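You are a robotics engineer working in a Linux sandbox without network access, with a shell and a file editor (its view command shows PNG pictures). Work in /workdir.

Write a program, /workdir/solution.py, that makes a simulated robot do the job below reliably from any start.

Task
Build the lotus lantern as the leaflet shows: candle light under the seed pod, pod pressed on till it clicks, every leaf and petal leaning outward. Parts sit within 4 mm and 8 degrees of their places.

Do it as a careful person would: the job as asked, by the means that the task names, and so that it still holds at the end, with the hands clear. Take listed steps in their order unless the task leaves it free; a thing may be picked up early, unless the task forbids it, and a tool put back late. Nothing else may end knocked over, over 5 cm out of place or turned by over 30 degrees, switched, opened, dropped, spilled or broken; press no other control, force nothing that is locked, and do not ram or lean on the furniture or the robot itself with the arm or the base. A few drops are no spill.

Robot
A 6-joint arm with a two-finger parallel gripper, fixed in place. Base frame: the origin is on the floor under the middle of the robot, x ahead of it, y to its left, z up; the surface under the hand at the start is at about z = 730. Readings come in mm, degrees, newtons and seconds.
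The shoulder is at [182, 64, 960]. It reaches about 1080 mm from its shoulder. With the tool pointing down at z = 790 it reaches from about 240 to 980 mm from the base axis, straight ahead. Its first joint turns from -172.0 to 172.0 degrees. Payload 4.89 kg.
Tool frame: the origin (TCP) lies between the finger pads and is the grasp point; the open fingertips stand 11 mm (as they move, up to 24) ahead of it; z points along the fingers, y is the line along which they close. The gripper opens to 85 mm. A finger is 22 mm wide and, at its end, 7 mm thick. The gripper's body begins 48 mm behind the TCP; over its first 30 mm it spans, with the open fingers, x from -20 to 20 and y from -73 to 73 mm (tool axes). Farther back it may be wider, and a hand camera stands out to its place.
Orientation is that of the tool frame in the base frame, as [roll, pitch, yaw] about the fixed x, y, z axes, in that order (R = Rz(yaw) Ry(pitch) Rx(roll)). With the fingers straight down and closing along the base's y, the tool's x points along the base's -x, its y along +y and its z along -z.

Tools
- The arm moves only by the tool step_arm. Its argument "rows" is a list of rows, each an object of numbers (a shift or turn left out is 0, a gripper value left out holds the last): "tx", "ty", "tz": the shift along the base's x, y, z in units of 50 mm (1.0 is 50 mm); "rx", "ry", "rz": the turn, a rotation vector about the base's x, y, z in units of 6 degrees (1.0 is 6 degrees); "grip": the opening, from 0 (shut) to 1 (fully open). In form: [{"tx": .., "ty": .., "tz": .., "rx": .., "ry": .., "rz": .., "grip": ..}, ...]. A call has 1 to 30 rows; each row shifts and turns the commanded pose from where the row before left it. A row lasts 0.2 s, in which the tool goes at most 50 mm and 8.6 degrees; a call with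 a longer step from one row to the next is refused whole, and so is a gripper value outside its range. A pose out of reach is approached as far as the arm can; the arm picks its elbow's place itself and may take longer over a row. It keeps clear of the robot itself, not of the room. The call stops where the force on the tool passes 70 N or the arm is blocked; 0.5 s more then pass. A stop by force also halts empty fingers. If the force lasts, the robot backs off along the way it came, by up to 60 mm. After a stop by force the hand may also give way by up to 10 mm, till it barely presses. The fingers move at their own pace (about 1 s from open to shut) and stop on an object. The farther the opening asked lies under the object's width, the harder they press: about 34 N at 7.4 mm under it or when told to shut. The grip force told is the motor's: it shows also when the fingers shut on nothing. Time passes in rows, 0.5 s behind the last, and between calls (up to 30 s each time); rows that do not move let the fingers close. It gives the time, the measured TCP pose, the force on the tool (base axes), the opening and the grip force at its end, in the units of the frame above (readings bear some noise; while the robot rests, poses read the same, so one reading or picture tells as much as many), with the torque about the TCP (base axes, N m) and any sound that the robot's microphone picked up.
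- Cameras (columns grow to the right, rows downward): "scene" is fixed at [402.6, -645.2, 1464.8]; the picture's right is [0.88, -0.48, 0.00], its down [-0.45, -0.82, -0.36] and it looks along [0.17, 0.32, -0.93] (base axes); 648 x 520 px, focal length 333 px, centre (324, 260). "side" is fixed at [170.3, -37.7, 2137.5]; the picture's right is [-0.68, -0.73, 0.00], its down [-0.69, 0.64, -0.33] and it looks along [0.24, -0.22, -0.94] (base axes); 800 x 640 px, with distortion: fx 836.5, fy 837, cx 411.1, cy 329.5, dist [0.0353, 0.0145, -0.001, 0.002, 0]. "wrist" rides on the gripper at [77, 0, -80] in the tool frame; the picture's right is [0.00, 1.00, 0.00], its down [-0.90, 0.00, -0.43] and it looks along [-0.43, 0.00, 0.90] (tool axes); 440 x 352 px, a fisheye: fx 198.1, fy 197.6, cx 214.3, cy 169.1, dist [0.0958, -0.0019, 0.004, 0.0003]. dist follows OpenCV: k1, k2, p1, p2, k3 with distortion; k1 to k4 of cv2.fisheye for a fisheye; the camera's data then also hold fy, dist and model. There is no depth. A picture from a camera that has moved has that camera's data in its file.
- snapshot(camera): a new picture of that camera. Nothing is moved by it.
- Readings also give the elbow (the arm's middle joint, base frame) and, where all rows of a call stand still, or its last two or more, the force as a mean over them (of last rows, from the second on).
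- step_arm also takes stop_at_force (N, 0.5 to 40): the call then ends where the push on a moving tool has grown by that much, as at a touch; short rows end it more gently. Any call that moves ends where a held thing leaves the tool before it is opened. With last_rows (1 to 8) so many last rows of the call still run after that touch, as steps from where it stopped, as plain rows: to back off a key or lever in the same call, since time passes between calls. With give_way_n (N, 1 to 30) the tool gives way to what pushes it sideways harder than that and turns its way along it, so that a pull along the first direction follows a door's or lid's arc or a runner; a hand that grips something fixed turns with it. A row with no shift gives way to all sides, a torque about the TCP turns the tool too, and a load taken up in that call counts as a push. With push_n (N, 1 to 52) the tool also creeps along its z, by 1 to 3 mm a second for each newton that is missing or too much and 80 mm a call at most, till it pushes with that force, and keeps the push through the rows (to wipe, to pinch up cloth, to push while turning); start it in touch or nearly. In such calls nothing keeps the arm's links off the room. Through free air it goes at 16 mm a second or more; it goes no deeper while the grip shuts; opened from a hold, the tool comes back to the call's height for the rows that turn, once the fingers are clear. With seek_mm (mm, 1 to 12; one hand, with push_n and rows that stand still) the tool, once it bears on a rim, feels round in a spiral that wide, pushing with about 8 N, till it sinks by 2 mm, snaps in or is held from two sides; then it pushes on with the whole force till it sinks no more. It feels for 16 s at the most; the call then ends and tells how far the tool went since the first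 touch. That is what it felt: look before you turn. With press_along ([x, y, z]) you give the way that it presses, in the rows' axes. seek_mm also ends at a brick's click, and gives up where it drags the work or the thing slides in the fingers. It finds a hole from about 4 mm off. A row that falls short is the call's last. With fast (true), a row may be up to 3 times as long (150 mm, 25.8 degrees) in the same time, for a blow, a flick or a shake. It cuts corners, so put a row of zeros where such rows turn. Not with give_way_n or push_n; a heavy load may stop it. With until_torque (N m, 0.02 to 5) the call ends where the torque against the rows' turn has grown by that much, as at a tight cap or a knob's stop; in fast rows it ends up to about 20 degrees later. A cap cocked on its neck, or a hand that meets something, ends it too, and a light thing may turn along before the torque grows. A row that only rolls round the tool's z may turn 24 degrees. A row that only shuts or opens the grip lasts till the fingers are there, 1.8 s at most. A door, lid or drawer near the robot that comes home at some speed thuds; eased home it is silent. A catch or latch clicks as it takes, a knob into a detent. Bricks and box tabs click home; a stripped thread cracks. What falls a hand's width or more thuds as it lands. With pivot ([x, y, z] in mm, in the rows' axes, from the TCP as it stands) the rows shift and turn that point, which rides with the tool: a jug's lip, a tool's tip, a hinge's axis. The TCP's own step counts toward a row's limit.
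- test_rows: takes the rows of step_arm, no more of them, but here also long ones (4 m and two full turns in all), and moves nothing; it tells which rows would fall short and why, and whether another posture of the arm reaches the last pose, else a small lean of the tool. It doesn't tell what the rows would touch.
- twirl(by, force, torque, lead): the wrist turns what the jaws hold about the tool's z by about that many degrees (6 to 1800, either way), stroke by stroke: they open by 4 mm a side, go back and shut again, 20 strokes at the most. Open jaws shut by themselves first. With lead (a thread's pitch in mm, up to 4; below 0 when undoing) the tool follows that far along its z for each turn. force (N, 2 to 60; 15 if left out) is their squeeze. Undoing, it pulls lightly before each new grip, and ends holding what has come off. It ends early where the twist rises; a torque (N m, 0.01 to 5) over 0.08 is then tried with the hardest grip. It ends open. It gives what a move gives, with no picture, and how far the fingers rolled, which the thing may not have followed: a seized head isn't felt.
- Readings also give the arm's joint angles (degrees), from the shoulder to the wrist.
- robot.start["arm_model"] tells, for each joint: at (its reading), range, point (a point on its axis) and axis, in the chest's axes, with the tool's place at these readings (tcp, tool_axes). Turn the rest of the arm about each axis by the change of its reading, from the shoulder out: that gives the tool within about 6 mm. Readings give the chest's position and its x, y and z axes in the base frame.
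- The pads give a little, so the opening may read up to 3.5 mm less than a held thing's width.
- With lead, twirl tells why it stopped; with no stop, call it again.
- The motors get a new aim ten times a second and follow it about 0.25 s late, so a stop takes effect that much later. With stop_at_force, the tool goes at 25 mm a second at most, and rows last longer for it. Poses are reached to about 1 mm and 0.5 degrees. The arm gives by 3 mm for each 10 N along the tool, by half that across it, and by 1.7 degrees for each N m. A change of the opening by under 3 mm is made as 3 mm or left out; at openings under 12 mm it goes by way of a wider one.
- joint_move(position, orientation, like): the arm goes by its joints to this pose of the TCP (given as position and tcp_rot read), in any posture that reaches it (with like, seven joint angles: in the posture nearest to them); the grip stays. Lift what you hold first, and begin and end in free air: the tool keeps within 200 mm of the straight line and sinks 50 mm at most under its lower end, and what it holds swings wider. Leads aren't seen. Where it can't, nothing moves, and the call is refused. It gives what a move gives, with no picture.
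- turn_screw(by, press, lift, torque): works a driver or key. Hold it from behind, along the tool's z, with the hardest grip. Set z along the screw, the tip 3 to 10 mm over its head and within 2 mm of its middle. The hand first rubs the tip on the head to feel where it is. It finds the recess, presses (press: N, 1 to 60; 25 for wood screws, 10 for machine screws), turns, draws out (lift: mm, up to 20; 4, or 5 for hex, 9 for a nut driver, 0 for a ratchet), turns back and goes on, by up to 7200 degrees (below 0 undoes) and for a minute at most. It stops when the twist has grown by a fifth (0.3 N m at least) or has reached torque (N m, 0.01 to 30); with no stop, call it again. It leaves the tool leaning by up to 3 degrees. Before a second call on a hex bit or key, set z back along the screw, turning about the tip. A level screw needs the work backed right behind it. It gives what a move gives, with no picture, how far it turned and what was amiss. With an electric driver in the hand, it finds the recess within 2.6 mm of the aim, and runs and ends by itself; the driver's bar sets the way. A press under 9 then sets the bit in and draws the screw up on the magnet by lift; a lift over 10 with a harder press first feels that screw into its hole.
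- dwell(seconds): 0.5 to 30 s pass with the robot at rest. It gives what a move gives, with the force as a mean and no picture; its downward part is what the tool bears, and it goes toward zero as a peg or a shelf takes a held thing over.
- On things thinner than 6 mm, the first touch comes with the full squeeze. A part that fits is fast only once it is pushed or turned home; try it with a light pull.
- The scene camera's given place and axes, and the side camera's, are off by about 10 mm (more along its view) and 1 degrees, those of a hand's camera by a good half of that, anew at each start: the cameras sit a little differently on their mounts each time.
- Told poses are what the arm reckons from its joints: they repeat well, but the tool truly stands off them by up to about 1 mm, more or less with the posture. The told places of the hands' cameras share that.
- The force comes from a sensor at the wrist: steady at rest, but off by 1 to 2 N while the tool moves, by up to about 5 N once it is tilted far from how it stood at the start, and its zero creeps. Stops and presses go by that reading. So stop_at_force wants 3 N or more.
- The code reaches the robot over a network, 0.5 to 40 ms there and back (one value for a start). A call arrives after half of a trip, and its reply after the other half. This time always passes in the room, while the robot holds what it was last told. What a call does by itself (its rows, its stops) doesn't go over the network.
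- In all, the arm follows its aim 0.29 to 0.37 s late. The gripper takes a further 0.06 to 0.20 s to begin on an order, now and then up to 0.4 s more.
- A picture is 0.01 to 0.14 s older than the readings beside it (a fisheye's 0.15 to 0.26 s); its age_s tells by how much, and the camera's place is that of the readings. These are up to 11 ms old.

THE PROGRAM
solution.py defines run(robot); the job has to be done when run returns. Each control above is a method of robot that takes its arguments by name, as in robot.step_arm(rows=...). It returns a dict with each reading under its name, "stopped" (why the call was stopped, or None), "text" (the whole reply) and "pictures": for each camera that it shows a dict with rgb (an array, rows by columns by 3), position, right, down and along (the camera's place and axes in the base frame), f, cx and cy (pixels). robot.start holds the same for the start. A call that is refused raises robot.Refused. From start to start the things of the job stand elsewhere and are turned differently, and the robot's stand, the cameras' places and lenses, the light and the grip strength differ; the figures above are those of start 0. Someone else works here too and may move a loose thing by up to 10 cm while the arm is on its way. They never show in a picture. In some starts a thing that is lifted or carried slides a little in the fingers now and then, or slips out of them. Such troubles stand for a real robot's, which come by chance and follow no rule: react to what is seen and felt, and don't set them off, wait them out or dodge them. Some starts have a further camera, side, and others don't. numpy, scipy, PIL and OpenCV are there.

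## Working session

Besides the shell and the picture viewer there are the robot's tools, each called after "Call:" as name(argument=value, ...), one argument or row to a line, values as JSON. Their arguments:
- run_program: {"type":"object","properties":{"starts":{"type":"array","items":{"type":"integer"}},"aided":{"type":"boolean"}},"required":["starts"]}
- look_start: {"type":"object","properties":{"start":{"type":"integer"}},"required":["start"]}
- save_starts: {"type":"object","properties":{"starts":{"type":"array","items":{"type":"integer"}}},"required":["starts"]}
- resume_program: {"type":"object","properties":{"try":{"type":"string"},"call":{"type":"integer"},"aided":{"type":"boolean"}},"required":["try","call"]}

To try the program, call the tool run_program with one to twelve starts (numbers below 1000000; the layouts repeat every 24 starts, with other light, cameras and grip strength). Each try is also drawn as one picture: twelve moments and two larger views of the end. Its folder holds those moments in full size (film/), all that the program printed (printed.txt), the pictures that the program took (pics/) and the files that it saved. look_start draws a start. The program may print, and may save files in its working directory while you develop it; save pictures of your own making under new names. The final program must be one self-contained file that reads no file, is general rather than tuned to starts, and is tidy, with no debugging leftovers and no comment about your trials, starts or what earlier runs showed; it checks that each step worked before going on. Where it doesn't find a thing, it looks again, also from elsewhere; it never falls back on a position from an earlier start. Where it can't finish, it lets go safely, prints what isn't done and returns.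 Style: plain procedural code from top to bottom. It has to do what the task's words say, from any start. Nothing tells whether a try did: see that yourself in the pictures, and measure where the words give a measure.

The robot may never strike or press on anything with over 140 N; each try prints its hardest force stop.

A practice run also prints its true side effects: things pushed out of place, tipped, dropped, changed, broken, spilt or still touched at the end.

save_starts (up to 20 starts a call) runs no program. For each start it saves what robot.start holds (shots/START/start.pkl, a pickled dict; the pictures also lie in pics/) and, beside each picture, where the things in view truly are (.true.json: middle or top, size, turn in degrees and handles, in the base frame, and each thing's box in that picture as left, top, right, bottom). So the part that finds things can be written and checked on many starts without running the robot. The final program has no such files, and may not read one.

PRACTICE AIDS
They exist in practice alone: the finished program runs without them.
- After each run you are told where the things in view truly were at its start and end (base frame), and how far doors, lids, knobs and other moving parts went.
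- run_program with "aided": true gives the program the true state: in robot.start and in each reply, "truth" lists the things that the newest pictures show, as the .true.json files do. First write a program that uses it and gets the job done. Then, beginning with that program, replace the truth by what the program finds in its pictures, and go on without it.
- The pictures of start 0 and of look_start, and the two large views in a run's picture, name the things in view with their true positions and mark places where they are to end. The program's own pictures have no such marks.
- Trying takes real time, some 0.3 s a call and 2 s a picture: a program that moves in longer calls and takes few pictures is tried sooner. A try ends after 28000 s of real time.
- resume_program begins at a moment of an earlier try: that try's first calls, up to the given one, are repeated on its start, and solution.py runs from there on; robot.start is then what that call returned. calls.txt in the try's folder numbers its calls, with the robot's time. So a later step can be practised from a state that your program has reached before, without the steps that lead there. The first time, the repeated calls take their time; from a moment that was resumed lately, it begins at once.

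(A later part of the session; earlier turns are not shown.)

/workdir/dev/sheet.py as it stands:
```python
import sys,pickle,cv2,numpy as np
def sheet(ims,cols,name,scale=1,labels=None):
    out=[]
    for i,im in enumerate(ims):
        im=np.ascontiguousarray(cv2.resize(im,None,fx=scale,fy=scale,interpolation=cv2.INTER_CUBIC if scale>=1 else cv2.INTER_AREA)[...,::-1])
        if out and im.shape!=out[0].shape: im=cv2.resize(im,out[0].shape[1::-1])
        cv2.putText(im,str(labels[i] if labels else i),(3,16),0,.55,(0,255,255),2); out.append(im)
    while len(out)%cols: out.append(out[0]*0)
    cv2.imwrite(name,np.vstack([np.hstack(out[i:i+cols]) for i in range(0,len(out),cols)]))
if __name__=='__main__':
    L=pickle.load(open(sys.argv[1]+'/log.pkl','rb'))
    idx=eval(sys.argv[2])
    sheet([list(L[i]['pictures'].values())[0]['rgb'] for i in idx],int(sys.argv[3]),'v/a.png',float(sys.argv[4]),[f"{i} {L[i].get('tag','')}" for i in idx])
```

```bash
cd /workdir && sed -n 262,375p src/f_plan.py; cat dev/lab.py dev/brief.py dev/show.py
```

```text
def handy_poses(job, part):
    """Ways to lay a part down on the bare bench, the best first: each has poses, and how unhandy they are for the next grip.

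    A petal that lies overturned can't be laid right side up at once; it is stood up so that it tips over the right way.
    """
    kind, shape = part["kind"], SHAPES[part["kind"]]
    if kind not in RINGS:
        attitudes = [(shape["rest"], [0]), (turn(y=88), [-45])]
    elif part["pose"][2, :3] @ shape["rest"][2, :3] > 0.2:
        attitudes = [(shape["rest"], [12, 38])]
    else:
        attitudes = [(turn(y=tip) @ shape["rest"], []) for tip in (0, -35, 35, -52, 52, -66, 66)]
        attitudes.append((shape["overturned"], [60, 75]))
    places, ways = bare_places(job, part, 4), []
    for attitude, tilts in attitudes:
        poses = resting_poses(kind, places, attitude)
        extras = 5 * ramp(apart(poses, part["pose"]), 100, 30)
        for side, tilt in enumerate(tilts):
            grip = shift(*shape["grip"]) @ turn(y=180 - tilt) @ turn(z=180 * side) @ shift(z=-18)
            extras += 3 * (arm_room(job, poses @ grip) < ROOM + 1)
        ways.append((poses, extras))
    return ways


def choose_carry(job, part, around):
    """The best way to take a part and lay it down handier, or None."""
    for goals, _ in handy_poses(job, part):
        plan = choose_grip(job, part, "carry", goals, around)
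        if plan:
            return plan
    return None


# ---------------------------------------------------------------- pushing a petal free

FARTHEST = 1070.0  # nothing is pushed farther from the arm's axes than this


def push_courses(job, part, obstacles):
    """How a lying petal goes when it is pushed at its edge: the point touched, and its motions after each 5 mm."""
    shape, pose, courses = SHAPES[part["kind"]], part["pose"], []
    outline = np.vstack([shape["rim"][0] - 3.5 * shape["rim"][2], shape["rib"][0][::2], grid([0], [-4, 4], [0, 6, 12, 18])])
    outline = apply(pose, outline) + 3 * UP
    outline, middle = outline[obstacles.query(outline)[0] > 3.2], apply(pose, 0.7 * shape["centre"])
    points, _, outward = np.hstack([shape["rim"][:, 3::4], shape["tab"][:, [1, 4, 7, 10, 13]] * (-1, 1, 1)])
    points, outward = np.vstack([points, shape["rim"][0, -1]]), np.vstack([outward, shape["rib"][1, -1]])

    def has_room(motion):
        moved = apply(motion, outline)
        return (obstacles.query(moved, distance_upper_bound=3)[0].min() > 2.4 and job["table"].find_simplex(moved[:, :2]).min() >= 0
                and np.linalg.norm(apply(motion, middle) - AXIS) < max(np.linalg.norm(middle - AXIS) + 4, FARTHEST))

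    for point, out in zip(apply(pose, points), outward @ pose[:3, :3].T):
        for slant in (0, -22, 22):
            way = apply(turn(z=slant), unit(-out * (1, 1, 0)))
            spin = np.cross(point - middle, way)[2] / 28 ** 2
            step = 5 * np.r_[way, 0, 0, np.degrees(spin)] / np.linalg.norm(way + spin * np.cross(UP, point - middle))
            course = [np.eye(4)]
            for count in range(1, 13):
                onward = (nudge(course[-1], apply(course[-1], middle), step + np.r_[aside * np.cross(UP, way), 0, 0, twist])
                          for aside, twist in grid([0, 1.2, -1.2], [0, 1.5, -1.5]))
                course.append(next((each for each in onward if has_room(each)), None))
                if course[-1] is None:
                    break
                step[:3] = apply(turn(z=step[5]), step[:3])
                if count in (2, 4, 7, 12):
                    courses.append((point, np.array(course)))
    return courses


def grip_troubles(job, kind, poses, obstacles):
    """How hard a part would be to take in poses that differ by level motions: low where many good grips are open."""
    grips, widths, poor = GRIPS[kind]["carry"]
    some = np.random.default_rng(3).permutation(np.flatnonzero(over_bench(poses[0] @ grips, widths) & (poor < 5)))[:300]
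    costs = np.array([grip_costs(job, pose @ grips[some], widths[some] + 4, obstacles, 3.0) + poor[some] for pose in poses])
    places = apply_all(poses, SHAPES[kind]["centre"][None])[:, 0]
    tall = cKDTree(np.vstack([each["cloud"][::3, :2] for each in job["fixtures"][:3]]))
    return (2 * ramp(obstacles.query(places)[0], 65, 20) + 8 * ramp(tall.query(places[:, :2])[0], 120, 0)
            + 6 * ramp(np.linalg.norm(places - AXIS, axis=1), 850, 1150) - np.log(np.exp(-costs).sum(1) + 1e-5))


def fingertip_poses():
    """Poses of the shut hand, leaning and turned every way, that put the lowest part of its fingertips at the origin."""
    lean, toward, spin = grid([3, 16, 28, 38, 46, 54, 62], np.arange(0, 360, 20), np.arange(0, 360, 45)).T
    axes = np.eye(6)
    tools = motions(np.outer(toward, axes[5])) @ motions(np.outer(180 + lean, axes[4])) @ motions(np.outer(spin, axes[5]))
    ends = finger_ends(tools, np.zeros(len(tools)))
    lowest = ends[..., 2].min(1, keepdims=True)
    weights = np.exp((lowest - ends[..., 2]) / 3)
    tools[:, :3, 3] = -np.c_[np.einsum("nk,nki->ni", weights, ends[..., :2]) / weights.sum(1, keepdims=True), lowest]
    return tools


def push_start(job, part, point, path, obstacles, cloud):
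    """The best pose of the shut hand for pushing a part at a point along a path of shifts, and its cost."""
    depths = np.unique(np.minimum([3.0, 6.0, 12.0], point[2] - TABLE - 0.8))
    back, best = -unit(path[1]), (np.inf, None)
    if depths[0] < 1.2:
        return best
    tools = np.vstack([shift(*point - depth * UP) @ FINGERTIP_POSES for depth in depths])
    costs = sum(grip_costs(job, shift(*stop + 12 * back) @ tools, 0.0, obstacles) for stop in path[[0, -1]])
    costs += np.repeat(5 / depths, len(FINGERTIP_POSES)) + 0.5 * np.abs(tools[:, 2, 0] * tools[:, 2, 1]) + tried_before(job, tools)
    for number in np.argsort(costs)[:min(40, np.isfinite(costs).sum())]:
        starts = (shift(*away * back) @ tools[number] for away in range(5, 40, 3))
        tool = next((start for start in starts if hand_gap(start, 0.0, part["cloud"]) > 2.5), None)
        if tool is not None and arm_room(job, tool) > ROOM - 2 and all(hand_gap(shift(*stop) @ tool, 0.0, cloud) > 1.2 for stop in path):
            if all(hand_room(shift(*stop) @ tool, 0.0, cloud[:0], cloud)[1] for stop in path[[0, -1]]):
                return costs[number], tool
    return best


def choose_push(job, part, around, gain):
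    """The best way to push a lying petal so that it gets easier to take by the gain at least, or None."""
    kind = part["kind"]
import sys,pickle,glob,time,os; sys.path.insert(0,'/workdir/dev')
os.environ['OPENBLAS_NUM_THREADS']='1'
from sheet import sheet
for f in sorted(glob.glob('/workdir/src/*.py')): exec(compile(open(f).read(),f,'exec'))
np.set_printoptions(precision=2,suppress=True,linewidth=170); cv2.setNumThreads(1)
def survey(n):
    d=glob.glob(f'/workdir/runs/00[78]_start{n}')[0]; L=pickle.load(open(d+'/log.pkl','rb')); s=pickle.load(open(d+'/start.pkl','rb'))
    job={}; s.setdefault('text',''); take_reading(job,s); job['eye']=inverse(job['tool'])@make_view(s['pictures']['wrist'])['pose']; V=[]
    for l in L[:-1]:
        take_reading(job,l['state']); v=make_view(l['pictures']['wrist']); v.update(tool=job['tool'],width=job['width'],tag=l['tag']); V.append(v)
    T={}
    for l in [s]+L:
        for t in l.get('truth') or []: T[(t['name'],)+tuple(t['centre'])]=t
    job['truth']=list(T.values()); job['start']=s
    return job,V
def overlay(v,sets,scale=3,crop=None,at=None):
    im=cv2.resize(v['rgb'],None,fx=scale,fy=scale,interpolation=cv2.INTER_CUBIC)
    for X,col in sets:
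        u=(project(v,X)+.5)*scale-.5
        for a in u:
            if abs(a).max()<1e4: cv2.circle(im,(int(round(a[0])),int(round(a[1]))),1,col,-1)
    if crop:
        c=u.mean(0) if at is None else project(v,np.array(at,float))*scale; im=cv2.getRectSubPix(im,crop,(float(int(c[0])),float(int(c[1]))))
    return im
def calibrated(n):
    job,V=survey(n); job['eye'],job['base']=pickle.load(open('/workdir/dev/cal.pkl','rb'))[n]
    for v in V: mount(job,v)
    return job,V
def true_parts(job):
    out=[]
    for t in job['truth']:
        k=t['name'].split()[0]; c=SHAPES[k]['cloud']; mid=(c.min(0)+c.max(0))/2
        out.append({'kind':k,'pose':shift(*t['centre'])@turn(z=t['yaw'])@turn(y=t['tilt'])@shift(*-mid),'t':t,'mid':mid})
    return out
def surveyed(n):
    job,V=calibrated(n); measure_wood(job,V[3:8]); [read_colours(job,v) for v in V]
    job['bench'],F=pickle.load(open('/workdir/dev/fix.pkl','rb'))[n]; job['fixtures']=[thing(*f) for f in F]; find_table(job,V)
    return job,V
def compare(job,parts):
    out=[]
    for t in true_parts(job):
        c=np.array(t['t']['centre']); P=[p for p in parts if p['kind']==t['kind']]
        if not P: out.append((t,None,np.full(5,99))); continue
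        p=min(P,key=lambda p:np.linalg.norm(apply(p['pose'],t['mid'])-c)); R=p['pose']
        out.append((t,p,np.r_[apply(R,t['mid'])-c,((heading(R[:3,0])-t['t']['yaw']+180)%360-180)*abs(R[2,2]),np.degrees(np.arccos(R[2,2]))-t['t']['tilt']]))
    return out
def wire(v,k,pose): return np.vstack([silhouette(v,apply(pose,SHAPES[k]['hulls'][-1]),3.5)[0]]+([apply(pose,SHAPES[k][z][0]) for z in('rim','rib')] if k in RINGS else []))
def world(n):
    f=f'/workdir/dev/world{n}.pkl'
    if not os.path.exists(f):
        job,V=surveyed(n); job.pop('start'); pickle.dump(job,open(f,'wb'))
    job=pickle.load(open(f,'rb')); job['fixtures']=[thing(t['kind'],t['pose']) for t in job['fixtures']]
    job['parts']=[thing(k,pose if k in RINGS else shift(*apply(pose,SHAPES[k]['centre'])[:2],730),merit=s) for k,pose,s,q in pickle.load(open(f'/workdir/dev/parts{n}.pkl','rb'))[0]]
    job['tried']=[]; job['pushes']=0; job['focus']=job['tool'][:3,3]; note_tall_things(job); return job
def describe(job,p):
    c=apply(inverse(job['bench']),p['centre']); return '%s(%d,%d,z%d r%d roll%d)'%(p['kind'],*c,np.hypot(*(p['centre']-AXIS)[:2]),np.degrees(np.arcsin(p['pose'][2,1])))
import json
def records(run):
    f=open(f'/workdir/runs/{run}/rec.pkl','rb'); R=[]
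    try:
        while 1: R.append(pickle.load(f))
    except EOFError: return R
import functools; records=functools.cache(records)
def picture(run,call):
    F=sorted(glob.glob(f'/workdir/runs/{run}/pics/*_wrist.png'),key=lambda f:int(os.path.basename(f).split('_')[0])); C=[r['call'] for r in records(run) if r['tag']=='look']
    return cv2.imread(F[C.index(call)-len(C)])[...,::-1].copy()
def state(run,call,tag=None):
    R=records(run); r=[r for r in R if r['call']<=call and tag in (None,r['tag'])][-1]; job=dict(r)
    job['parts']=[thing(k,p,**({} if s is None else {'seat':s})) for k,p,s in r['parts']]; job['fixtures']=[thing(*f) for f in r['fixtures']]
    for t in R:
        if t['tag']=='table': job['bare']=cKDTree(t['bare']); job['table']=Delaunay(cv2.convexHull(t['bare'][:,:2].astype(np.float32))[:,0])
    note_tall_things(job); job['R']=R; job['run']=run; return job
def getview(job,call):
    r=[r for r in job['R'] if r['call']==call and r['tag']=='look'][0]; p=json.load(open(f"/workdir/runs/{job['run']}/pics/000_wrist.json")); p['rgb']=picture(job['run'],call)
    v=make_view(p); v.update(tool=r['tool'],width=r['width'],call=call); return read_colours(job,mount(job,v))
def near_part(job,x,y): return min(loose_parts(job),key=lambda p:np.linalg.norm(apply(inverse(job['bench']),p['centre'])[:2]-(x,y)))
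def topmap(job,centre,half=220,px=400,extra=()):
    im=np.full((px,px,3),90,np.uint8); col={'green':(0,200,0),'pink':(255,100,180),'white':(255,255,255),'base':(0,90,60),'leaflet':(200,200,150),'candle':(255,0,0),'pod':(255,220,0)}
    def uv(X): return (((np.atleast_2d(X)-centre)[:,[1,0]]*-1/half+1)*px/2).astype(int)
    for t in everything(job):
        for u in uv(t['cloud']): cv2.circle(im,tuple(map(int,u)),1,col.get(t['kind'],(160,110,40)),-1)
    for X,c in extra:
        for u in uv(X): cv2.circle(im,tuple(map(int,u)),2,c,-1)
    cv2.line(im,(px//2,px//2),tuple(map(int,uv(AXIS)[0])),(0,0,0),1)
    return im
def with_locals(f,*a,**k):
    loc={}
    def tr(fr,e,x):
        if fr.f_code is f.__code__: loc['f']=fr; sys.settrace(None)
    sys.settrace(tr); r=f(*a,**k); return r,loc['f'].f_locals
import sys,re
# one line for each task that went well; everything for those that didn't
for f in sys.argv[1:]:
    L=open(f+'/out.txt').read().split('\n'); print('==',f); blocks=[[]]
    for l in L:
        if re.search('TASK|CHECK|SURVEY|END',l): blocks.append([])
        blocks[-1].append(re.sub(r'\s+',' ',l).replace('[ ','[').replace('the force on the tool changed by as much as was asked; the commanded pose now lies on the r','FORCE').replace('the held thing left the tool; the commanded pose is now the measured one','LOST').replace(' aside [0. 0.]','').replace(' doubted 0','').replace(' ]',']').strip())
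    ok=[]
    for b in blocks:
        t='\n'.join(b)
        bad='False' in t or 'ROUTE' in t or 'Traceback' in t or 'SURVEY' in t or 'END' in t or 'PUT None' in t or 'push' in t or any('!!' in l and 'snap' not in l for l in b)
        if bad:
            if ok: print('   ok:',' '.join(ok)); ok=[]
            for l in b:
                m=re.search(r'load q([\d.]+)/|base q([\d.]+)',l)
                if l and not (m and float(m[1] or m[2])>.7): print(l[:230] if 'CHECK' not in l else ' | '.join([l[:26]]+[x for x in l.split(' | ') if 'BAD' in x]))
        elif 'TASK' in t: m=re.search(r'TASK (\w\w)\w*\(.*?\) (\w)',t); ok.append(m[1]+m[2].upper())
from lab import *
# show.py run calls scale cols [wire]
run=sys.argv[1]; calls=eval(sys.argv[2]); sc=float(sys.argv[3]); ims=[]
for c in calls:
    job=state(run,c); c=[r['call'] for r in job['R'] if r['tag']=='look' and r['call']<=c][-1]; v=getview(job,c); S=[]
    if len(sys.argv)>5:
        S=[(wire(v,p['kind'],p['pose']),(0,0,255)) for p in job['parts'] if 'seat' not in p or sys.argv[5]=='all']
        if job['load']: S.append((wire(v,job['load'][0],v['tool']@job['load'][1]),(255,0,0)))
    ims.append(overlay(v,S,sc))
sheet(ims,int(sys.argv[4]),'v/a.png',1,calls)
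```

```bash
cd /workdir && python3 dev/brief.py runs/011_start243 runs/011_start256 runs/011_start261 | cut -c1-220; for s in 243 249 256 260 261; do grep CHECK runs/011_start$s/out.txt | tail -1 | cut -c1-700; done
```

```text
== runs/011_start243
46 74 TASK candle(-112,330,z13 r459 t0) fit c1.2 w22 o37 lean3 t4 m1.59 cpu21
48 83 approach True q0.91 s1.0 [-0.2 -0.1 -0.]
54 91 take True w 22.6
69 112 press False 10.3:0 9.4:1 7.8:0 6.6:0 5.3:1 4.8:5 4.4:8 4.3:10 4.1:14 4.3:6 aside [-0.6 0.]
79 124 press False 10.1:1 9.0:0 8.0:0 7.1:2 6.1:4 6.0:4
89 135 press False 10.7:-0 9.5:0 8.0:0 7.1:1 6.6:4 6.6:3
103 152 press False 10.6:0 9.5:0 7.7:1 7.2:2 5.8:2 4.9:6 4.5:8 4.4:10 4.4:13 4.5:6 aside [-1. -0.2]
117 169 press False 10.5:0 9.0:0 8.1:-0 7.1:1 5.5:2 4.7:3 4.4:8 4.2:11 3.9:16 4.0:8 aside [-0.1 0.8]
127 181 press False 10.5:0 9.2:-0 8.3:1 7.8:2 6.9:4 6.7:3 aside [-0.1 0.]
138 194 press False 10.8:1 9.5:0 7.4:0 6.9:1 6.8:3 6.5:7 6.6:2
148 206 press False 10.2:0 9.2:1 8.2:-0 6.7:1 6.6:3 6.5:3
158 217 press False 10.6:0 9.3:1 8.5:0 7.3:1 7.1:5 7.1:3
172 234 press False 10.6:0 9.7:-0 8.1:-0 7.2:0 6.5:2 5.3:4 4.4:9 4.2:11 4.0:13 4.1:7 aside [-0.5 0.7]
182 246 press False 10.6:-0 9.3:-0 8.5:-0 7.4:1 6.4:3 6.3:3
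190 259 PUT (0.0, 37.6) candle(-344,-103,z12 r534 t0)
190 259 FIT False candle (0, 26.1)
196 266 parts 20 new ['candle(-351,-94,z13 r522 t0) 1.62'] gone ['candle(-344,-103,z15 r533 t0)']
   ok: caF poF whC whC grC
381 534 TASK white(102,-364,z5 r1003 t72) carry c5.6 w41 o56 lean35 t108 m1.78 cpu41
383 537 approach True q0.90 s1.0 [-0.3 0.1 0.]
388 547 take False w 10.0
   ok: grC
426 599 TASK white(103,-371,z5 r1008 t72) carry c4.9 w41 o56 lean36 t108T m1.78 cpu45
428 605 approach True q0.92 s1.0 [-0.1 -0.4 -0.]
431 610 !! stopped in row 1: LOST [] [-0.2, 0.4, 1.4] 3.3
433 614 take False w 3.3
439 621 parts 20 new ['white(102,-392,z5 r1023 t72) 1.79'] gone ['white(103,-371,z5 r1008 t72)']
   ok: grC grC piC
523 754 TASK pink(-79,192,z20 r523 t57) push [5. 23.] n5 lean2 m1.58 cpu62
525 761 approach True q0.84 s0.6 [0. -0.1 0.]
536 777 pushed at 0.0 load 0.3
542 784 parts 20 new ['pink(-69,207,z20 r527 t57) 1.58'] gone ['pink(-79,192,z20 r523 t57)']
548 795 TASK white(102,-392,z5 r1023 t72) push [-2. 37.] n8 lean27 m1.86 cpu67
550 800 approach True q0.84 s0.4 [-0. 0.2 0.]
561 816 pushed at 0.0 load -0.1
567 823 parts 20 new ['white(107,-386,z4 r1022 t73) 1.83'] gone ['white(102,-392,z5 r1023 t72)']
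   ok: whC grF grF grF grF piF piF piF piC piF piF piF piF piF whF whF whF whF whC whF
1312 1918 TASK white(-367,-457,z5 r861 t71) carry c2.1 w41 o56 lean4 t68 m1.69 cpu111
1314 1925 approach True q0.85 s1.0 [-0.4 -0.1 0.]
1318 1931 !! stopped in row 3: LOST [] [-1.5, -0.3, 2.8] 10.0
1319 1933 !! stopped in row 3: FORCEo [] [-0.8, 0.9, 4.6] 6.3
1321 1937 take False w 40.3
1327 1944 parts 20 new ['white(-366,-444,z6 r849 t71) 1.64'] gone ['white(-367,-457,z5 r861 t71)']
   ok: whF
1368 2005 END cpu113 mem280
== runs/011_start256
   ok: caF poF whC whC grC
219 314 TASK white(-14,-135,z6 r777 t71) push [22. 33.] n8 lean2 m1.75 cpu38
221 325 approach True q0.85 s0.9 [-0.4 -0.3 -0.]
227 334 pushed at 5.1 load 4.7
233 341 TASK white(-14,-135,z6 r777 t71) push [11. 20.] n5 lean2 m1.76 cpu45
235 352 approach True q0.34 s0.1 [0.1 -0.3 -0.]
241 361 pushed at 4.9 load 4.1
265 389 TASK white(92,-167,z22 r885 t58) push [-59. 6.] n13 lean2 m1.77 cpu52
268 400 approach True q0.50 s0.2 [-0.3 -0.1 0.]
277 412 !! stopped in row 3: FORCEo [] [-0.8, -0.2, -0.5] 0.0
279 415 pushed at 0.0 load 0.3
285 420 TASK white(92,-167,z22 r885 t58) carry c5.0 w14 o29 lean32 t84 m1.76 cpu53
286 424 !! ['out of reach, approached as far as the arm can: row 12 (row 12: joint 3 at its end (1 is at the shou'] [-0.3, -0.7, -0.6] 29.3
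286 424 approach False
292 430 TASK white(92,-167,z21 r885 t58) push [-60. 4.] n13 lean2 m1.68 cpu56
294 438 approach True q0.86 s1.0 [0.3 0. 0.]
305 455 pushed at 0.0 load 0.7
311 462 parts 20 new ['white(76,-164,z23 r870 t60) 1.62', 'white(-20,-136,z7 r772 t72) 1.60'] gone ['white(-14,-135,z6 r777 t72)', 'white(92,-167,z21 r885 t58)'] doubted 1
   ok: whC
337 512 TASK white(-20,-136,z6 r772 t71) push [18. 25.] n8 lean2 m1.75 cpu70
340 524 approach True q0.85 s0.8 [-0. -0. -0.]
351 540 pushed at 0.0 load 0.5
357 548 parts 20 new ['white(-4,-125,z7 r780 t72) 1.72'] gone ['white(-20,-136,z6 r772 t71)']
357 548 TASK white(-4,-125,z7 r780 t72) carry c3.3 w41 o47 lean6 t76T m1.72 cpu72
359 551 approach True q0.88 s1.0 [0.2 -0.1 -0.]
361 554 !! stopped in row 7: FORCEo [] [-0.6, -0.9, 0.0] 47.1
363 558 take False w None
369 564 TASK white(-3,-125,z7 r780 t72) carry c4.3 w41 o47 lean6 t76 m1.69 cpu72
371 569 approach True q0.86 s1.0 [-0.3 -0.3 0.]
373 572 !! stopped in row 7: FORCEo [] [-0.7, -0.9, 0.8] 47.1
375 576 take False w None
381 581 TASK white(-4,-125,z7 r780 t72) carry c6.9 w41 o47 lean6 t76T m1.73 cpu73
383 588 approach True q0.89 s1.0 [0.2 0.1 -0.]
385 591 !! stopped in row 7: FORCEo [] [-0.8, -0.8, 0.7] 47.1
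387 594 take False w None
393 600 TASK white(-3,-125,z7 r780 t72) carry c7.8 w41 o47 lean6 t76 m1.74 cpu78
395 610 approach True q0.98 s1.0 [-0.4 -0.1 0.]
397 614 !! stopped in row 6: FORCEo [] [-1.1, -2.3, -1.0] 47.1
399 617 take False w None
   ok: whC grF grF grF grF piF piF piF
705 1050 TASK pink(-18,246,z32 r651 t46) fit c1.2 w55 o70 lean26 t20 m1.63 cpu100
707 1058 approach True q0.98 s1.0 [0.1 -0. -0.]
713 1067 take True w 54.7
720 1078 press False 17.1:3 17.1:3
727 1085 press False 17.0:3 16.3:6 16.2:3
746 1107 press True 14.8:1 14.1:1 12.0:1 11.2:1 9.8:1 6.5:0 4.7:0 1.5:1 0.6:1 0.5:2 0.2:6 0.3:4 0.3:3 0.5:3 0.6:3 aside [0. -0.8] True@1.7
748 1110 FIT True pink (6, 69.7)
   ok: piF piF piF piC piF whF whF whF whF whC
1109 1633 TASK white(-240,-311,z6 r733 t71) fit c4.5 w41 o56 lean43 t27T m1.75 cpu126
1111 1640 approach True q0.77 s1.0 [-0. 0.3 -0.]
1117 1648 load q0.67/k0.63 [0.1 -0.3 -0.] [-0.1 0.2 0.1]
1117 1648 take True w 40.9
1118 1652 !! stopped in row 18: LOST ['heard: thud'] [-0.5, -0.5, 0.1] 0.0
1119 1654 FIT False white (0, 46.9)
1125 1661 parts 20 new ['white(102,-112,z9 r866 t82) 1.80'] gone []
   ok: whC
1152 1706 TASK white(162,-213,z7 r968 t72) carry c6.3 w42 o52 lean19 t52 m1.69 cpu129
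1154 1709 approach True q0.94 s1.0 [0.5 0.2 0.]
1156 1712 !! stopped in row 7: FORCEo [] [-0.5, -1.0, 0.2] 52.4
1158 1716 take False w None
   ok: whC whF whF
1270 1872 END cpu133 mem279
== runs/011_start261
   ok: caF poF
135 189 TASK pink(-71,134,z10 r579 t59) carry c4.4 w55 o70 lean33 t27 m1.89 cpu22
137 196 approach True q1.00 s1.0 [0.3 0.1 0.]
140 200 !! stopped in row 1: LOST [] [-1.1, -4.7, 13.0] 14.1
142 206 take False w 14.1
   ok: piC whC whC whC whC grC grF grF grF grF piF piF piF piC piF piF piF
724 1040 TASK pink(156,257,z10 r748 t59) carry c4.6 w55 o70 lean30 t84 m1.73 cpu70
726 1045 approach True q0.97 s1.0 [0.4 -0.2 -0.]
729 1050 !! stopped in row 1: LOST [] [3.1, -0.6, 0.4] 11.6
731 1054 take False w 11.6
737 1060 parts 20 new ['pink(146,255,z13 r739 t61) 1.69'] gone ['pink(156,257,z10 r748 t59)']
   ok: piC piF piC piF whC whF whF whF whF whF whC whC whC whC whF
1198 1725 END cpu96 mem287
1368 2005  CHECK True ca0 q0.00 s0.0 d0.0 a0 | po0 q0.75 s0.5 d0.3 a0 | gr3 q0.73 s0.3 d1.3 a3 | gr2 q0.58 s0.3 d1.1 a3 | gr1 q0.49 s0.3 d0.6 a3 | gr0 q0.61 s0.3 d0.7 a3 | pi7 q0.85 s0.7 d1.4 a3 | pi4 q0.75 s0.6 d0.9 a3 | pi2 q0.76 s0.6 d0.9 a3 | pi0 q0.89 s0.7 d1.1 a3 | pi5 q0.72 s0.6 d1.1 a3 | pi1 q0.82 s0.7 d0.8 a3 | pi3 q0.79 s0.6 d0.9 a3 | pi6 q0.81 s0.7 d1.4 a3 | wh2 q0.54 s0.9 d0.8 a3 | wh5 q0.70 s1.0 d1.0 a3 | wh4 q0.65 s1.0 d1.2 a3 | wh3 q0.64 s0.9 d1.0 a3 | wh0 q0.71 s1.0 d0.6 a3 | wh1 q0.63 s1.0 d0.3 a3
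2314 3186  CHECK True ca0 q0.00 s0.0 d0.0 a0 | po0 q0.69 s0.5 d0.2 a0 | gr2 q0.66 s0.3 d0.9 a3 | gr3 q0.57 s0.3 d0.9 a3 | gr1 q0.70 s0.3 d0.8 a3 | gr0 q0.72 s0.3 d0.7 a3 | pi7 q0.82 s0.7 d0.5 a3 | pi3 q0.73 s0.6 d0.4 a3 | pi1 q0.83 s0.7 d0.5 a3 | pi5 q0.77 s0.6 d0.4 a3 | pi4 q0.76 s0.7 d0.6 a3 | pi0 q0.84 s0.7 d0.8 a3 | pi6 q0.82 s0.5 d0.5 a3 | pi2 q0.76 s0.7 d0.6 a3 | wh2 q0.52 s1.0 d0.4 a3 | wh4 q0.69 s0.9 d0.7 a3 | wh0 q0.66 s1.0 d0.8 a3 | wh3 q0.62 s1.0 d0.6 a3 | wh5 q0.61 s1.0 d0.7 a3 | wh1 q0.63 s1.0 d0.5 a3
1270 1872  CHECK True ca0 q0.00 s0.0 d0.0 a0 | po0 q0.67 s0.5 d0.4 a0 | gr2 q0.65 s0.3 d0.8 a3 | gr0 q0.79 s0.3 d0.9 a3 | gr3 q0.62 s0.2 d1.1 a3 | gr1 q0.76 s0.3 d0.9 a3 | pi4 q0.87 s0.7 d0.6 a3 | pi0 q0.91 s0.7 d0.8 a3 | pi2 q0.85 s0.7 d0.6 a3 | pi6 q0.92 s0.5 d0.6 a3 | pi7 q0.93 s0.7 d0.8 a3 | pi3 q0.79 s0.6 d0.4 a3 | pi1 q0.92 s0.7 d0.8 a3 | pi5 q0.89 s0.6 d0.6 a3 | wh5 q0.64 s1.0 d1.0 a3 | wh3 q0.67 s1.0 d0.5 a3 | wh4 q0.60 s0.8 d1.0 a3 | wh2 q0.68 s1.0 d0.3 a3 | wh0 q0.63 s1.0 d1.0 a3 | wh1 q0.69 s1.0 d0.7 a3
1614 2487  CHECK True ca0 q0.00 s0.0 d0.0 a0 | po0 q0.76 s0.5 d0.3 a0 | gr2 q0.73 s0.3 d1.2 a3 | gr3 q0.68 s0.3 d1.1 a3 | gr1 q0.50 s0.2 d0.9 a3 | gr0 q0.70 s0.3 d0.9 a3 | pi7 q0.90 s0.7 d1.1 a3 | pi4 q0.83 s0.7 d0.5 a3 | pi2 q0.86 s0.6 d0.5 a3 | pi0 q0.90 s0.7 d0.9 a3 | pi3 q0.84 s0.6 d0.5 a3 | pi5 q0.82 s0.6 d0.8 a3 | pi6 q0.89 s0.6 d1.1 a3 | pi1 q0.88 s0.7 d0.7 a3 | wh5 q0.58 s1.0 d0.9 a3 | wh3 q0.63 s1.0 d0.9 a3 | wh2 q0.70 s1.0 d0.6 a3 | wh4 q0.64 s0.9 d1.0 a3 | wh0 q0.69 s1.0 d0.9 a3 | wh1 q0.72 s1.0 d0.4 a3
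1198 1725  CHECK True ca0 q0.00 s0.0 d0.0 a0 | po0 q0.67 s0.5 d0.6 a0 | gr3 q0.66 s0.2 d0.9 a3 | gr1 q0.81 s0.3 d1.0 a3 | gr2 q0.69 s0.3 d1.1 a3 | gr0 q0.77 s0.3 d0.8 a3 | pi7 q0.95 s0.7 d0.7 a3 | pi4 q0.81 s0.7 d0.5 a3 | pi3 q0.87 s0.6 d0.5 a3 | pi1 q0.92 s0.7 d0.7 a3 | pi0 q0.91 s0.7 d0.6 a3 | pi2 q0.87 s0.8 d0.6 a3 | pi5 q0.89 s0.6 d0.6 a3 | pi6 q0.92 s0.6 d0.8 a3 | wh2 q0.67 s1.0 d0.4 a3 | wh4 q0.63 s1.0 d1.1 a3 | wh0 q0.57 s1.0 d0.8 a3 | wh5 q0.61 s1.0 d0.8 a3 | wh3 q0.61 s1.0 d0.9 a3 | wh1 q0.68 s1.0 d0.4 a3
```

```bash
cd /workdir && python3 dev/brief.py runs/011_start249 | cut -c1-200 | head -90
```

```text
== runs/011_start249
   ok: caF
89 130 TASK pod(-232,349,z25 r387 t0) fit c0.8 w45 o60 lean19 t-19 m1.57 cpu20
91 132 approach True q0.77 s1.0 [-0.3 -0.1 0.]
97 141 take True w 44.1
107 154 press False 16.7:3 16.7:5 16.6:7 16.6:11 16.8:5
115 163 press False 16.8:4 16.8:6 16.7:8 16.8:5
123 171 press False 14.2:4 14.4:7 14.3:9 14.4:5
130 178 press False 14.2:3 14.2:7 14.2:3
139 188 press False 13.2:0 13.0:4 13.0:7 13.0:9 13.0:5
148 198 press False 12.9:1 12.8:3 12.7:5 12.6:9 12.7:5
156 207 press False 13.0:2 13.0:5 13.0:8 13.0:3
165 216 press False 12.8:1 12.8:3 12.7:5 12.6:8 12.6:5
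174 226 press False 13.2:0 13.1:3 13.1:7 13.1:9 13.1:5
183 236 press False 13.1:1 13.1:3 12.9:5 12.8:8 13.0:5
192 246 press False 13.1:1 13.0:3 13.0:5 12.7:9 12.9:5
200 258 PUT (0.0, 59.1) pod(-280,111,z24 r404 t0)
200 258 FIT False pod (0, 59.1)
   ok: poF
250 323 TASK white(23,-126,z7 r789 t71) carry c2.3 w14 o29 lean3 t68 m1.76 cpu26
253 332 approach True q0.80 s0.8 [-0.2 0. 0.]
258 339 !! stopped in row 4: LOST [] [-0.5, 0.0, 0.3] 0.0
260 343 take False w 14.0
266 349 parts 20 new ['white(32,-126,z6 r796 t71) 1.73'] gone ['white(23,-126,z7 r789 t71)'] doubted 1
   ok: whC whC grC whC
373 532 TASK pink(-14,190,z18 r621 t46) push [12. 4.] n3 lean2 m1.55 cpu43
375 542 approach True q0.86 s0.9 [0.2 0.2 0.]
384 554 !! stopped in row 3: FORCEo [] [0.0, -1.5, 1.0] 0.0
386 557 pushed at 0.0 load 0.0
392 564 TASK pink(-13,193,z19 r622 t47) push [13. 2.] n3 lean2 m1.52 cpu46
394 571 approach True q0.87 s1.0 [-0.1 -0.2 -0.]
405 585 pushed at 0.0 load 0.3
411 591 parts 20 new ['pink(-12,192,z19 r622 t48) 1.64'] gone ['pink(-13,193,z19 r622 t47)']
   ok: piC
443 638 TASK pink(-12,192,z19 r622 t48) push [12. 4.] n3 lean2 m1.61 cpu54
445 642 approach True q0.87 s0.9 [0.1 0.2 -0.]
456 657 pushed at 0.0 load 0.3
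462 662 parts 20 new ['pink(-8,194,z21 r626 t53) 1.55'] gone ['pink(-12,192,z19 r622 t48)'] doubted 1
462 662 TASK pink(-8,194,z21 r626 t53) push [10. -62.] n13 lean2 m1.55 cpu57
464 667 approach True q0.91 s1.0 [0. -0.2 -0.]
475 684 pushed at 0.0 load 0.1
481 689 parts 20 new ['pink(5,141,z17 r653 t48) 1.68'] gone ['pink(-8,194,z21 r626 t53)']
   ok: piC grF grF grC grF grC grF piF piF piF
820 1178 TASK pink(-280,111,z8 r404 t58) fit c2.1 w55 o70 lean30 t27 m1.65 cpu74
822 1182 approach True q0.91 s1.0 [0. -0. 0.]
828 1190 take True w 55.0
844 1210 press False 14.3:0 13.6:0 11.5:0 10.5:0 9.5:0 6.4:0 5.3:3 5.0:9 4.6:11 4.4:13 4.4:5 aside [-0.4 0.]
872 1244 press False 14.9:0 13.9:0 11.9:1 10.8:1 9.7:1 6.6:1 4.5:1 1.7:1 0.5:1 -1.2:1 -2.1:1 -3.0:2 -5.2:1 -6.0:1 -6.6:2 -6.7:5 -6.7:4 -6.6:4 -6.4:1 -6.4:1 -6.3:1 -5.2:0 -5.2:0 -6.4:2 aside [0. -0.3] 
900 1278 press False 14.3:-0 13.5:-0 12.4:-0 11.2:0 9.8:1 7.6:1 5.3:2 2.0:0 1.0:0 -0.8:1 -1.6:1 -1.9:2 -4.4:1 -4.9:3 -4.9:5 -5.2:7 -5.1:5 -5.0:3 -5.0:3 -5.0:3 -4.8:1 -4.8:0 -4.8:0 -4.8:3 aside [-0.3 -
927 1311 press False 14.6:0 13.7:0 12.7:0 10.5:0 9.6:0 7.3:0 4.4:0 1.7:1 0.6:0 -0.2:1 -2.4:1 -3.4:1 -4.2:1 -4.9:3 -5.0:6 -5.0:5 -4.9:4 -4.9:4 -4.7:1 -4.7:0 -4.8:0 -3.6:0 -4.8:2 False@4.5
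954 1343 press False 14.7:-0 13.7:-0 12.8:-0 11.6:0 9.5:0 7.6:0 4.7:0 1.7:0 0.6:1 -0.3:0 -1.6:0 -3.5:0 -4.4:0 -4.8:2 -4.9:5 -4.8:4 -4.8:4 -4.9:1 -4.8:0 -4.8:0 -3.8:-0 -3.7:-0 -4.9:3 False@4.5
983 1378 press False 14.9:0 13.8:0 12.7:0 10.9:0 10.0:0 8.8:0 5.7:0 3.9:0 1.6:0 0.8:0 -0.2:0 -1.3:0 -3.2:0 -4.6:0 -5.1:2 -5.0:5 -5.1:7 -5.0:5 -5.0:3 -5.1:3 -5.1:3 -4.9:1 -4.8:0 -4.8:0 -5.0:4 False@4.5
1011 1412 press False 14.6:0 13.6:0 12.9:1 10.9:1 10.2:1 8.3:1 5.8:1 3.5:2 1.9:1 1.4:2 -0.2:2 -2.6:0 -3.6:1 -4.0:3 -4.0:5 -4.1:7 -4.0:6 -3.9:4 -3.9:3 -4.0:4 -4.0:2 -3.8:0 -3.9:0 -4.1:3 aside [-0.1 -0.
1038 1445 press False 14.1:0 13.1:0 12.1:0 11.0:0 8.9:0 6.8:0 4.0:0 1.7:0 -0.1:0 -1.1:0 -2.0:0 -3.0:0 -3.9:3 -3.9:5 -4.2:8 -4.1:5 -4.1:3 -4.1:3 -4.1:4 -4.2:1 -4.2:0 -4.2:0 -4.3:3 False@4.5
1064 1476 press False 14.6:0 13.6:0 12.3:0 10.2:0 9.6:0 7.4:0 4.3:0 2.0:2 1.0:2 -0.5:1 -1.5:1 -3.5:1 -3.7:2 -3.8:5 -3.8:3 -3.8:4 -3.7:1 -3.6:1 -3.4:0 -2.7:-0 -2.6:-0 -3.6:2 aside [-0.4 -0.4] False@4.5
1091 1509 press False 14.9:-0 13.6:-0 11.5:0 10.6:0 9.7:-0 6.4:-0 4.5:-0 1.3:0 0.2:0 -0.8:0 -1.9:0 -3.5:0 -3.6:3 -3.7:5 -3.8:9 -3.7:5 -3.7:3 -3.8:3 -3.9:3 -3.8:1 -3.8:0 -3.9:0 -3.7:3 False@4.5
1118 1541 press False 14.6:-0 13.6:-0 12.4:-0 11.4:0 9.3:0 7.3:0 4.2:0 2.2:1 0.6:1 -0.2:2 -2.1:0 -3.1:-0 -3.5:2 -3.6:5 -3.6:7 -3.6:5 -3.7:6 -3.6:4 -3.6:4 -3.7:2 -3.6:0 -3.6:0 -3.7:3 aside [-0.2 -0.3] 
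1126 1554 PUT (0.0, 70.0) pink(-311,-312,z8 r712 t57)
1126 1554 FIT False pink (5, 70.0)
1132 1561 parts 20 new ['pink(-302,-306,z8 r711 t58) 1.77'] gone ['pink(-308,-310,z34 r712 t32)'] doubted 1
   ok: piF piF
1214 1669 TASK pink(134,192,z20 r767 t48) carry c5.2 w55 o70 lean13 t36 m1.75 cpu84
1216 1676 approach True q0.98 s1.0 [-0.1 0.1 0.]
1222 1685 take True w 54.2
1223 1687 !! stopped in row 6: LOST ['heard: thud'] [-0.1, 0.5, 0.2] 14.8
1225 1692 PUT (0.0, 69.2) pink(-215,80,z8 r475 t58)
1231 1700 parts 20 new ['pink(15,224,z21 r644 t57) 1.56'] gone ['pink(-8,214,z124 r622 t52)'] doubted 1
   ok: piF piC
1295 1794 TASK pink(-224,103,z8 r456 t57) fit c3.2 w55 o70 lean21 t36 m1.72 cpu96
1297 1797 approach True q0.99 s1.0 [-0. 0.1 -0.]
1302 1805 !! stopped in row 5: LOST [] [-0.2, 1.0, -0.4] 40.6
1304 1810 !! stopped in row 16: FORCE [] [0.1, 0.9, 2.1] 0.0
1306 1814 take False w 55.0
1312 1821 parts 20 new ['pink(-206,112,z8 r467 t58) 1.73'] gone ['pink(-224,103,z8 r456 t57)']
1312 1821 TASK pink(-206,112,z8 r467 t58) fit c2.9 w55 o70 lean14 t44T m1.73 cpu98
1314 1829 approach True q0.90 s1.0 [-0.2 0.2 0.]
1319 1837 !! stopped in row 5: LOST [] [-0.3, 0.6, -0.1] 35.1
1321 1842 !! stopped in row 16: FORCE [] [0.0, 0.6, 2.4] 0.0
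1323 1846 take False w 55.0
1329 1854 parts 20 new ['pink(-186,123,z9 r480 t58) 1.71'] gone ['pink(-206,112,z8 r467 t58)']
1329 1854 TASK pink(-186,123,z9 r480 t58) fit c4.3 w55 o70 lean22 t36 m1.71 cpu99
1331 1860 approach True q0.96 s1.0 [-0.2 -0.1 0.]
1337 1869 take True w 55.0
1339 1874 base q0.51 n29 [0.2 -0.4 0.]
1341 1876 base q0.67 n23 [-0.1 0.1 -0.2]
1344 1879 press False 16.4:3 15.3:-0
1347 1882 base q0.57 n22 [0. 0. 0.1]
1349 1885 !! stopped in row 3: LOST [] [0.5, -0.2, 0.5] 7.4
1350 1886 press False 14.7:1 13.9:0
1351 1888 FIT False pink (6, 58.5)
```

```bash
cd /workdir && python3 dev/brief.py runs/011_start249 | cut -c1-170 | sed -n 91,160p; sed -n '/^ 820/,/^ 927/p' runs/011_start249/out.txt | cut -c1-120
```

```text
1357 1893 parts 20 new ['pink(-16,-125,z19 r757 t58) 1.44'] gone []
   ok: piF piF
1448 2016 TASK white(159,-136,z10 r908 t69) fit c5.2 w41 o51 lean25 t43T m1.11 cpu108
1450 2024 approach True q0.82 s1.0 [0.4 0.1 -0.]
1456 2032 load q0.45/k0.22 [0.5 1.7 -2.6] [1.7 -1.7 1.4]
1456 2032 take True w 39.8
1458 2037 load q0.47/k0.35 [-0. 0. 0.] [0. 0. 0.]
1460 2039 load q0.48/k0.19 [-0. 0. 0.] [0. 0. 0.]
1460 2039 base q0.70 n47 [0. 0.3 -0.]
1471 2053 press False 14.4:-0 13.5:-0 12.5:-0 11.0:0 10.8:2 9.8:5 9.6:8 9.3:10 9.1:13 9.2:7 aside [-0.6 -0.3]
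1474 2056 load q0.58/k0.23 [-0. 0. 0.] [0. 0. 0.]
1485 2069 press False 14.8:-0 13.1:0 12.1:0 11.1:0 10.0:2 8.9:6 8.8:8 8.3:11 8.0:14 8.2:7 aside [-0.4 0.]
1488 2072 load q0.45/k0.18 [-0. 0. 0.] [0. 0. 0.]
1495 2081 press False 14.3:-0 13.1:0 12.3:0 10.9:1 10.8:4 10.8:4
1498 2083 load q0.42/k0.19 [-0. 0. 0.] [0. 0. 0.]
1505 2092 press False 14.4:0 13.5:0 12.7:0 10.8:1 10.8:3 10.7:4
1508 2094 load q0.46/k0.22 [-0. 0. 0.] [0. 0. 0.]
1508 2094 base q0.68 n46 [0.3 -0.3 0.]
1515 2103 press False 15.0:-0 13.7:0 11.9:0 10.9:1 10.8:3 10.8:3
1518 2106 load q0.48/k0.19 [-0. 0. 0.] [0. 0. 0.]
1518 2106 base q0.65 n44 [-0. -0. -0.]
1529 2119 press False 14.6:-0 13.8:-0 12.8:-0 11.0:-0 10.0:0 8.6:4 8.5:5 8.2:10 7.7:12 7.8:6 aside [-0.2 0.]
1532 2122 load q0.36/k0.12 [-0. 0. 0.] [0. 0. 0.]
1557 2153 press False 14.9:0 13.8:0 11.8:1 10.7:1 9.8:1 6.8:0 4.5:0 1.6:0 0.8:0 -0.4:0 -2.4:0 -3.3:1 -4.4:0 -5.8:2 -5.9:4 -6.3:8 -6.2:4 -6.1:1 -6.1:1 -6.2:0 -4.9:-0 -5.0:
1560 2156 load q0.56/k0.12 [3.2 -4.9 -4.3] [-5.7 -15.2 0.1]
1560 2156 base q0.63 n44 [0.2 -0.2 -0.1]
1577 2178 press False 14.3:0 13.2:0 12.4:0 11.4:0 9.1:0 7.2:0 4.0:1 3.9:3 3.4:6 2.9:7 -1.0:4 -1.9:1 -3.7:1 -4.3:1 -6.3:1 -7.0:1 aside [-0.4 0.3]
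1580 2181 load q0.56/k0.36 [-0. -0. 0.] [0. 0. 0.]
1580 2181 base q0.47 n36 [0.2 0. 0.1]
1596 2202 press False 14.3:-0 13.2:-0 12.3:1 10.5:0 9.3:-0 7.1:1 4.2:0 1.4:0 0.6:1 -1.2:1 -2.4:-0 -3.2:1 -5.3:0 -6.3:0 -7.3:0 aside [1.1 0.]
1599 2205 load q0.59/k0.53 [-0. -0. 0.] [0. 0. 0.]
1599 2205 base q0.57 n36 [0.1 0.3 0.1]
1615 2225 press False 14.2:0 13.5:1 11.4:0 10.2:0 9.4:0 6.4:0 4.4:0 1.3:1 0.8:2 -1.4:1 -2.0:1 -4.0:1 -4.8:1 -6.3:1 -7.7:1
1618 2229 load q0.52/k0.29 [-0. -0. 0.] [0. 0. 0.]
1618 2229 base q0.49 n33 [-0.1 -0.3 0.1]
1634 2249 press False 14.2:-0 13.2:0 12.2:-1 10.2:-1 9.4:0 6.7:-0 4.5:-1 1.7:-0 0.5:-1 -1.2:0 -2.1:-1 -3.3:-0 -5.2:-1 -6.3:-0 -7.1:-1 aside [0.8 -0.7]
1638 2258 load q0.49/k0.42 [-0. -0. 0.] [0. 0. 0.]
1640 2261 !! stopped in row 4: LOST [] [0.9, -0.1, 2.2] 6.2
1642 2264 PUT None white(159,-136,z10 r908 t69)
1642 2264 FIT False white (2, 54.8)
1648 2273 parts 19 new ['white(156,-125,z10 r900 t67) 1.29'] gone ['white(170,-113,z4 r906 t75)', 'white(159,-136,z27 r908 t69)'] doubted 1
1648 2273 SURVEY ['white(-279,-127,z7 r571 t71)', 'white(-369,-205,z6 r591 t71)', 'white(-334,-24,z6 r455 t71)', 'white(-213,-215,z6 r680 t71)', 'white(156,-125,z10 r900 
1682 2320 TASK white(156,-125,z10 r900 t67) fit c5.3 w41 o47 lean39 t27 m1.29 cpu121
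1684 2325 approach True q0.80 s1.0 [-0.2 0.1 0.]
1690 2333 load q0.52/k0.43 [-0.4 0.9 -0.] [1. 0. -0.7]
1690 2333 take True w 40.2
1692 2338 load q0.43/k0.43 [-0. 0. 0.] [0. 0. 0.]
1694 2340 load q0.57/k0.31 [-0. 0. 0.] [0. 0. 0.]
1701 2349 press False 15.2:0 12.8:0 11.9:1 11.4:2 11.6:4 11.6:4
1704 2352 load q0.56/k0.36 [-0. 0. 0.] [0. 0. 0.]
1709 2358 press False 14.6:0 14.4:2 14.3:5 14.3:3
1712 2360 load q0.56/k0.37 [-0. 0. 0.] [0. 0. 0.]
1712 2360 base q0.69 n114 [0.1 0.2 -0.]
1718 2368 press False 14.7:0 14.2:2 12.7:3 12.3:4 12.4:4
1721 2370 load q0.56/k0.45 [-0. 0. 0.] [0. 0. 0.]
1726 2377 press False 15.3:-0 14.5:3 14.4:4 14.4:4
1729 2379 load q0.56/k0.45 [-0. 0. 0.] [0. 0. 0.]
1734 2386 press False 15.0:-0 14.9:2 14.7:6 14.8:3
1737 2388 load q0.56/k0.42 [-0. 0. 0.] [0. 0. 0.]
1742 2394 press False 14.8:1 14.8:3 14.7:5 14.7:5
1745 2397 load q0.57/k0.44 [-0. 0. 0.] [0. 0. 0.]
1750 2403 press False 15.1:0 14.6:3 14.6:5 14.6:5
1753 2405 load q0.57/k0.39 [-0. 0. 0.] [0. 0. 0.]
1758 2412 press False 15.0:-0 14.5:1 14.5:5 14.5:3
1761 2414 load q0.59/k0.43 [-0. 0. 0.] [0. 0. 0.]
1767 2422 press False 14.7:0 13.9:1 13.8:3 13.2:5 13.2:3 aside [0. 0.2]
1770 2424 load q0.60/k0.47 [-0. 0. 0.] [0. 0. 0.]
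1770 2424 base q0.70 n115 [0.1 -0.1 0.1]
1775 2431 press False 14.6:-0 14.5:2 14.5:4 14.5:5
1778 2433 load q0.50/k0.46 [-0. 0. 0.] [0. 0. 0.]
 820 1178  TASK pink(-280,111,z8 r404 t58) fit c2.1 w55 o70 lean30 t27 m1.65 cpu74
 822 1182   approach True q0.91 s1.0 [ 0. -0.  0.]
 828 1190    load q0.73/k0.37 [ 3.9  0.3 -1.4] [ 0.1 -3.7  0.7]
 828 1190   take True w 55.0
 830 1194    load q0.75/k0.66 [ 0. -0.  0.] [0. 0. 0.]
 830 1194    base q0.73 n112 [ 0.3 -0.7 -0. ]
 832 1196    load q0.72/k0.73 [ 0. -0.  0.] [0. 0. 0.]
 832 1196    base q0.79 n61 [0.1 0.1 0. ]
 844 1210   press False 14.3:0 13.6:0 11.5:0 10.5:0 9.5:0 6.4:0 5.3:3 5.0:9 4.6:11 4.4:13 4.4:5 aside [-0.4  0. ] 
 847 1213    load q0.73/k0.72 [ 0. -0.  0.] [0. 0. 0.]
 847 1213    base q0.78 n59 [0.1 0.  0.1]
 872 1244   press False 14.9:0 13.9:0 11.9:1 10.8:1 9.7:1 6.6:1 4.5:1 1.7:1 0.5:1 -1.2:1 -2.1:1 -3.0:2 -5.2:1 -6.0:1 -6.
 875 1247    load q0.76/k0.66 [ 0. -0.  0.] [0. 0. 0.]
 875 1247    base q0.79 n60 [ 0.1 -0.1  0. ]
 900 1278   press False 14.3:-0 13.5:-0 12.4:-0 11.2:0 9.8:1 7.6:1 5.3:2 2.0:0 1.0:0 -0.8:1 -1.6:1 -1.9:2 -4.4:1 -4.9:3 
 903 1281    load q0.74/k0.56 [ 3.4 -1.  -1. ] [-0.6 -3.3  0.5]
 903 1281    base q0.77 n59 [-0.2  0.2  0. ]
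 927 1311   press False 14.6:0 13.7:0 12.7:0 10.5:0 9.6:0 7.3:0 4.4:0 1.7:1 0.6:0 -0.2:1 -2.4:1 -3.4:1 -4.2:1 -4.9:3 -5.
```

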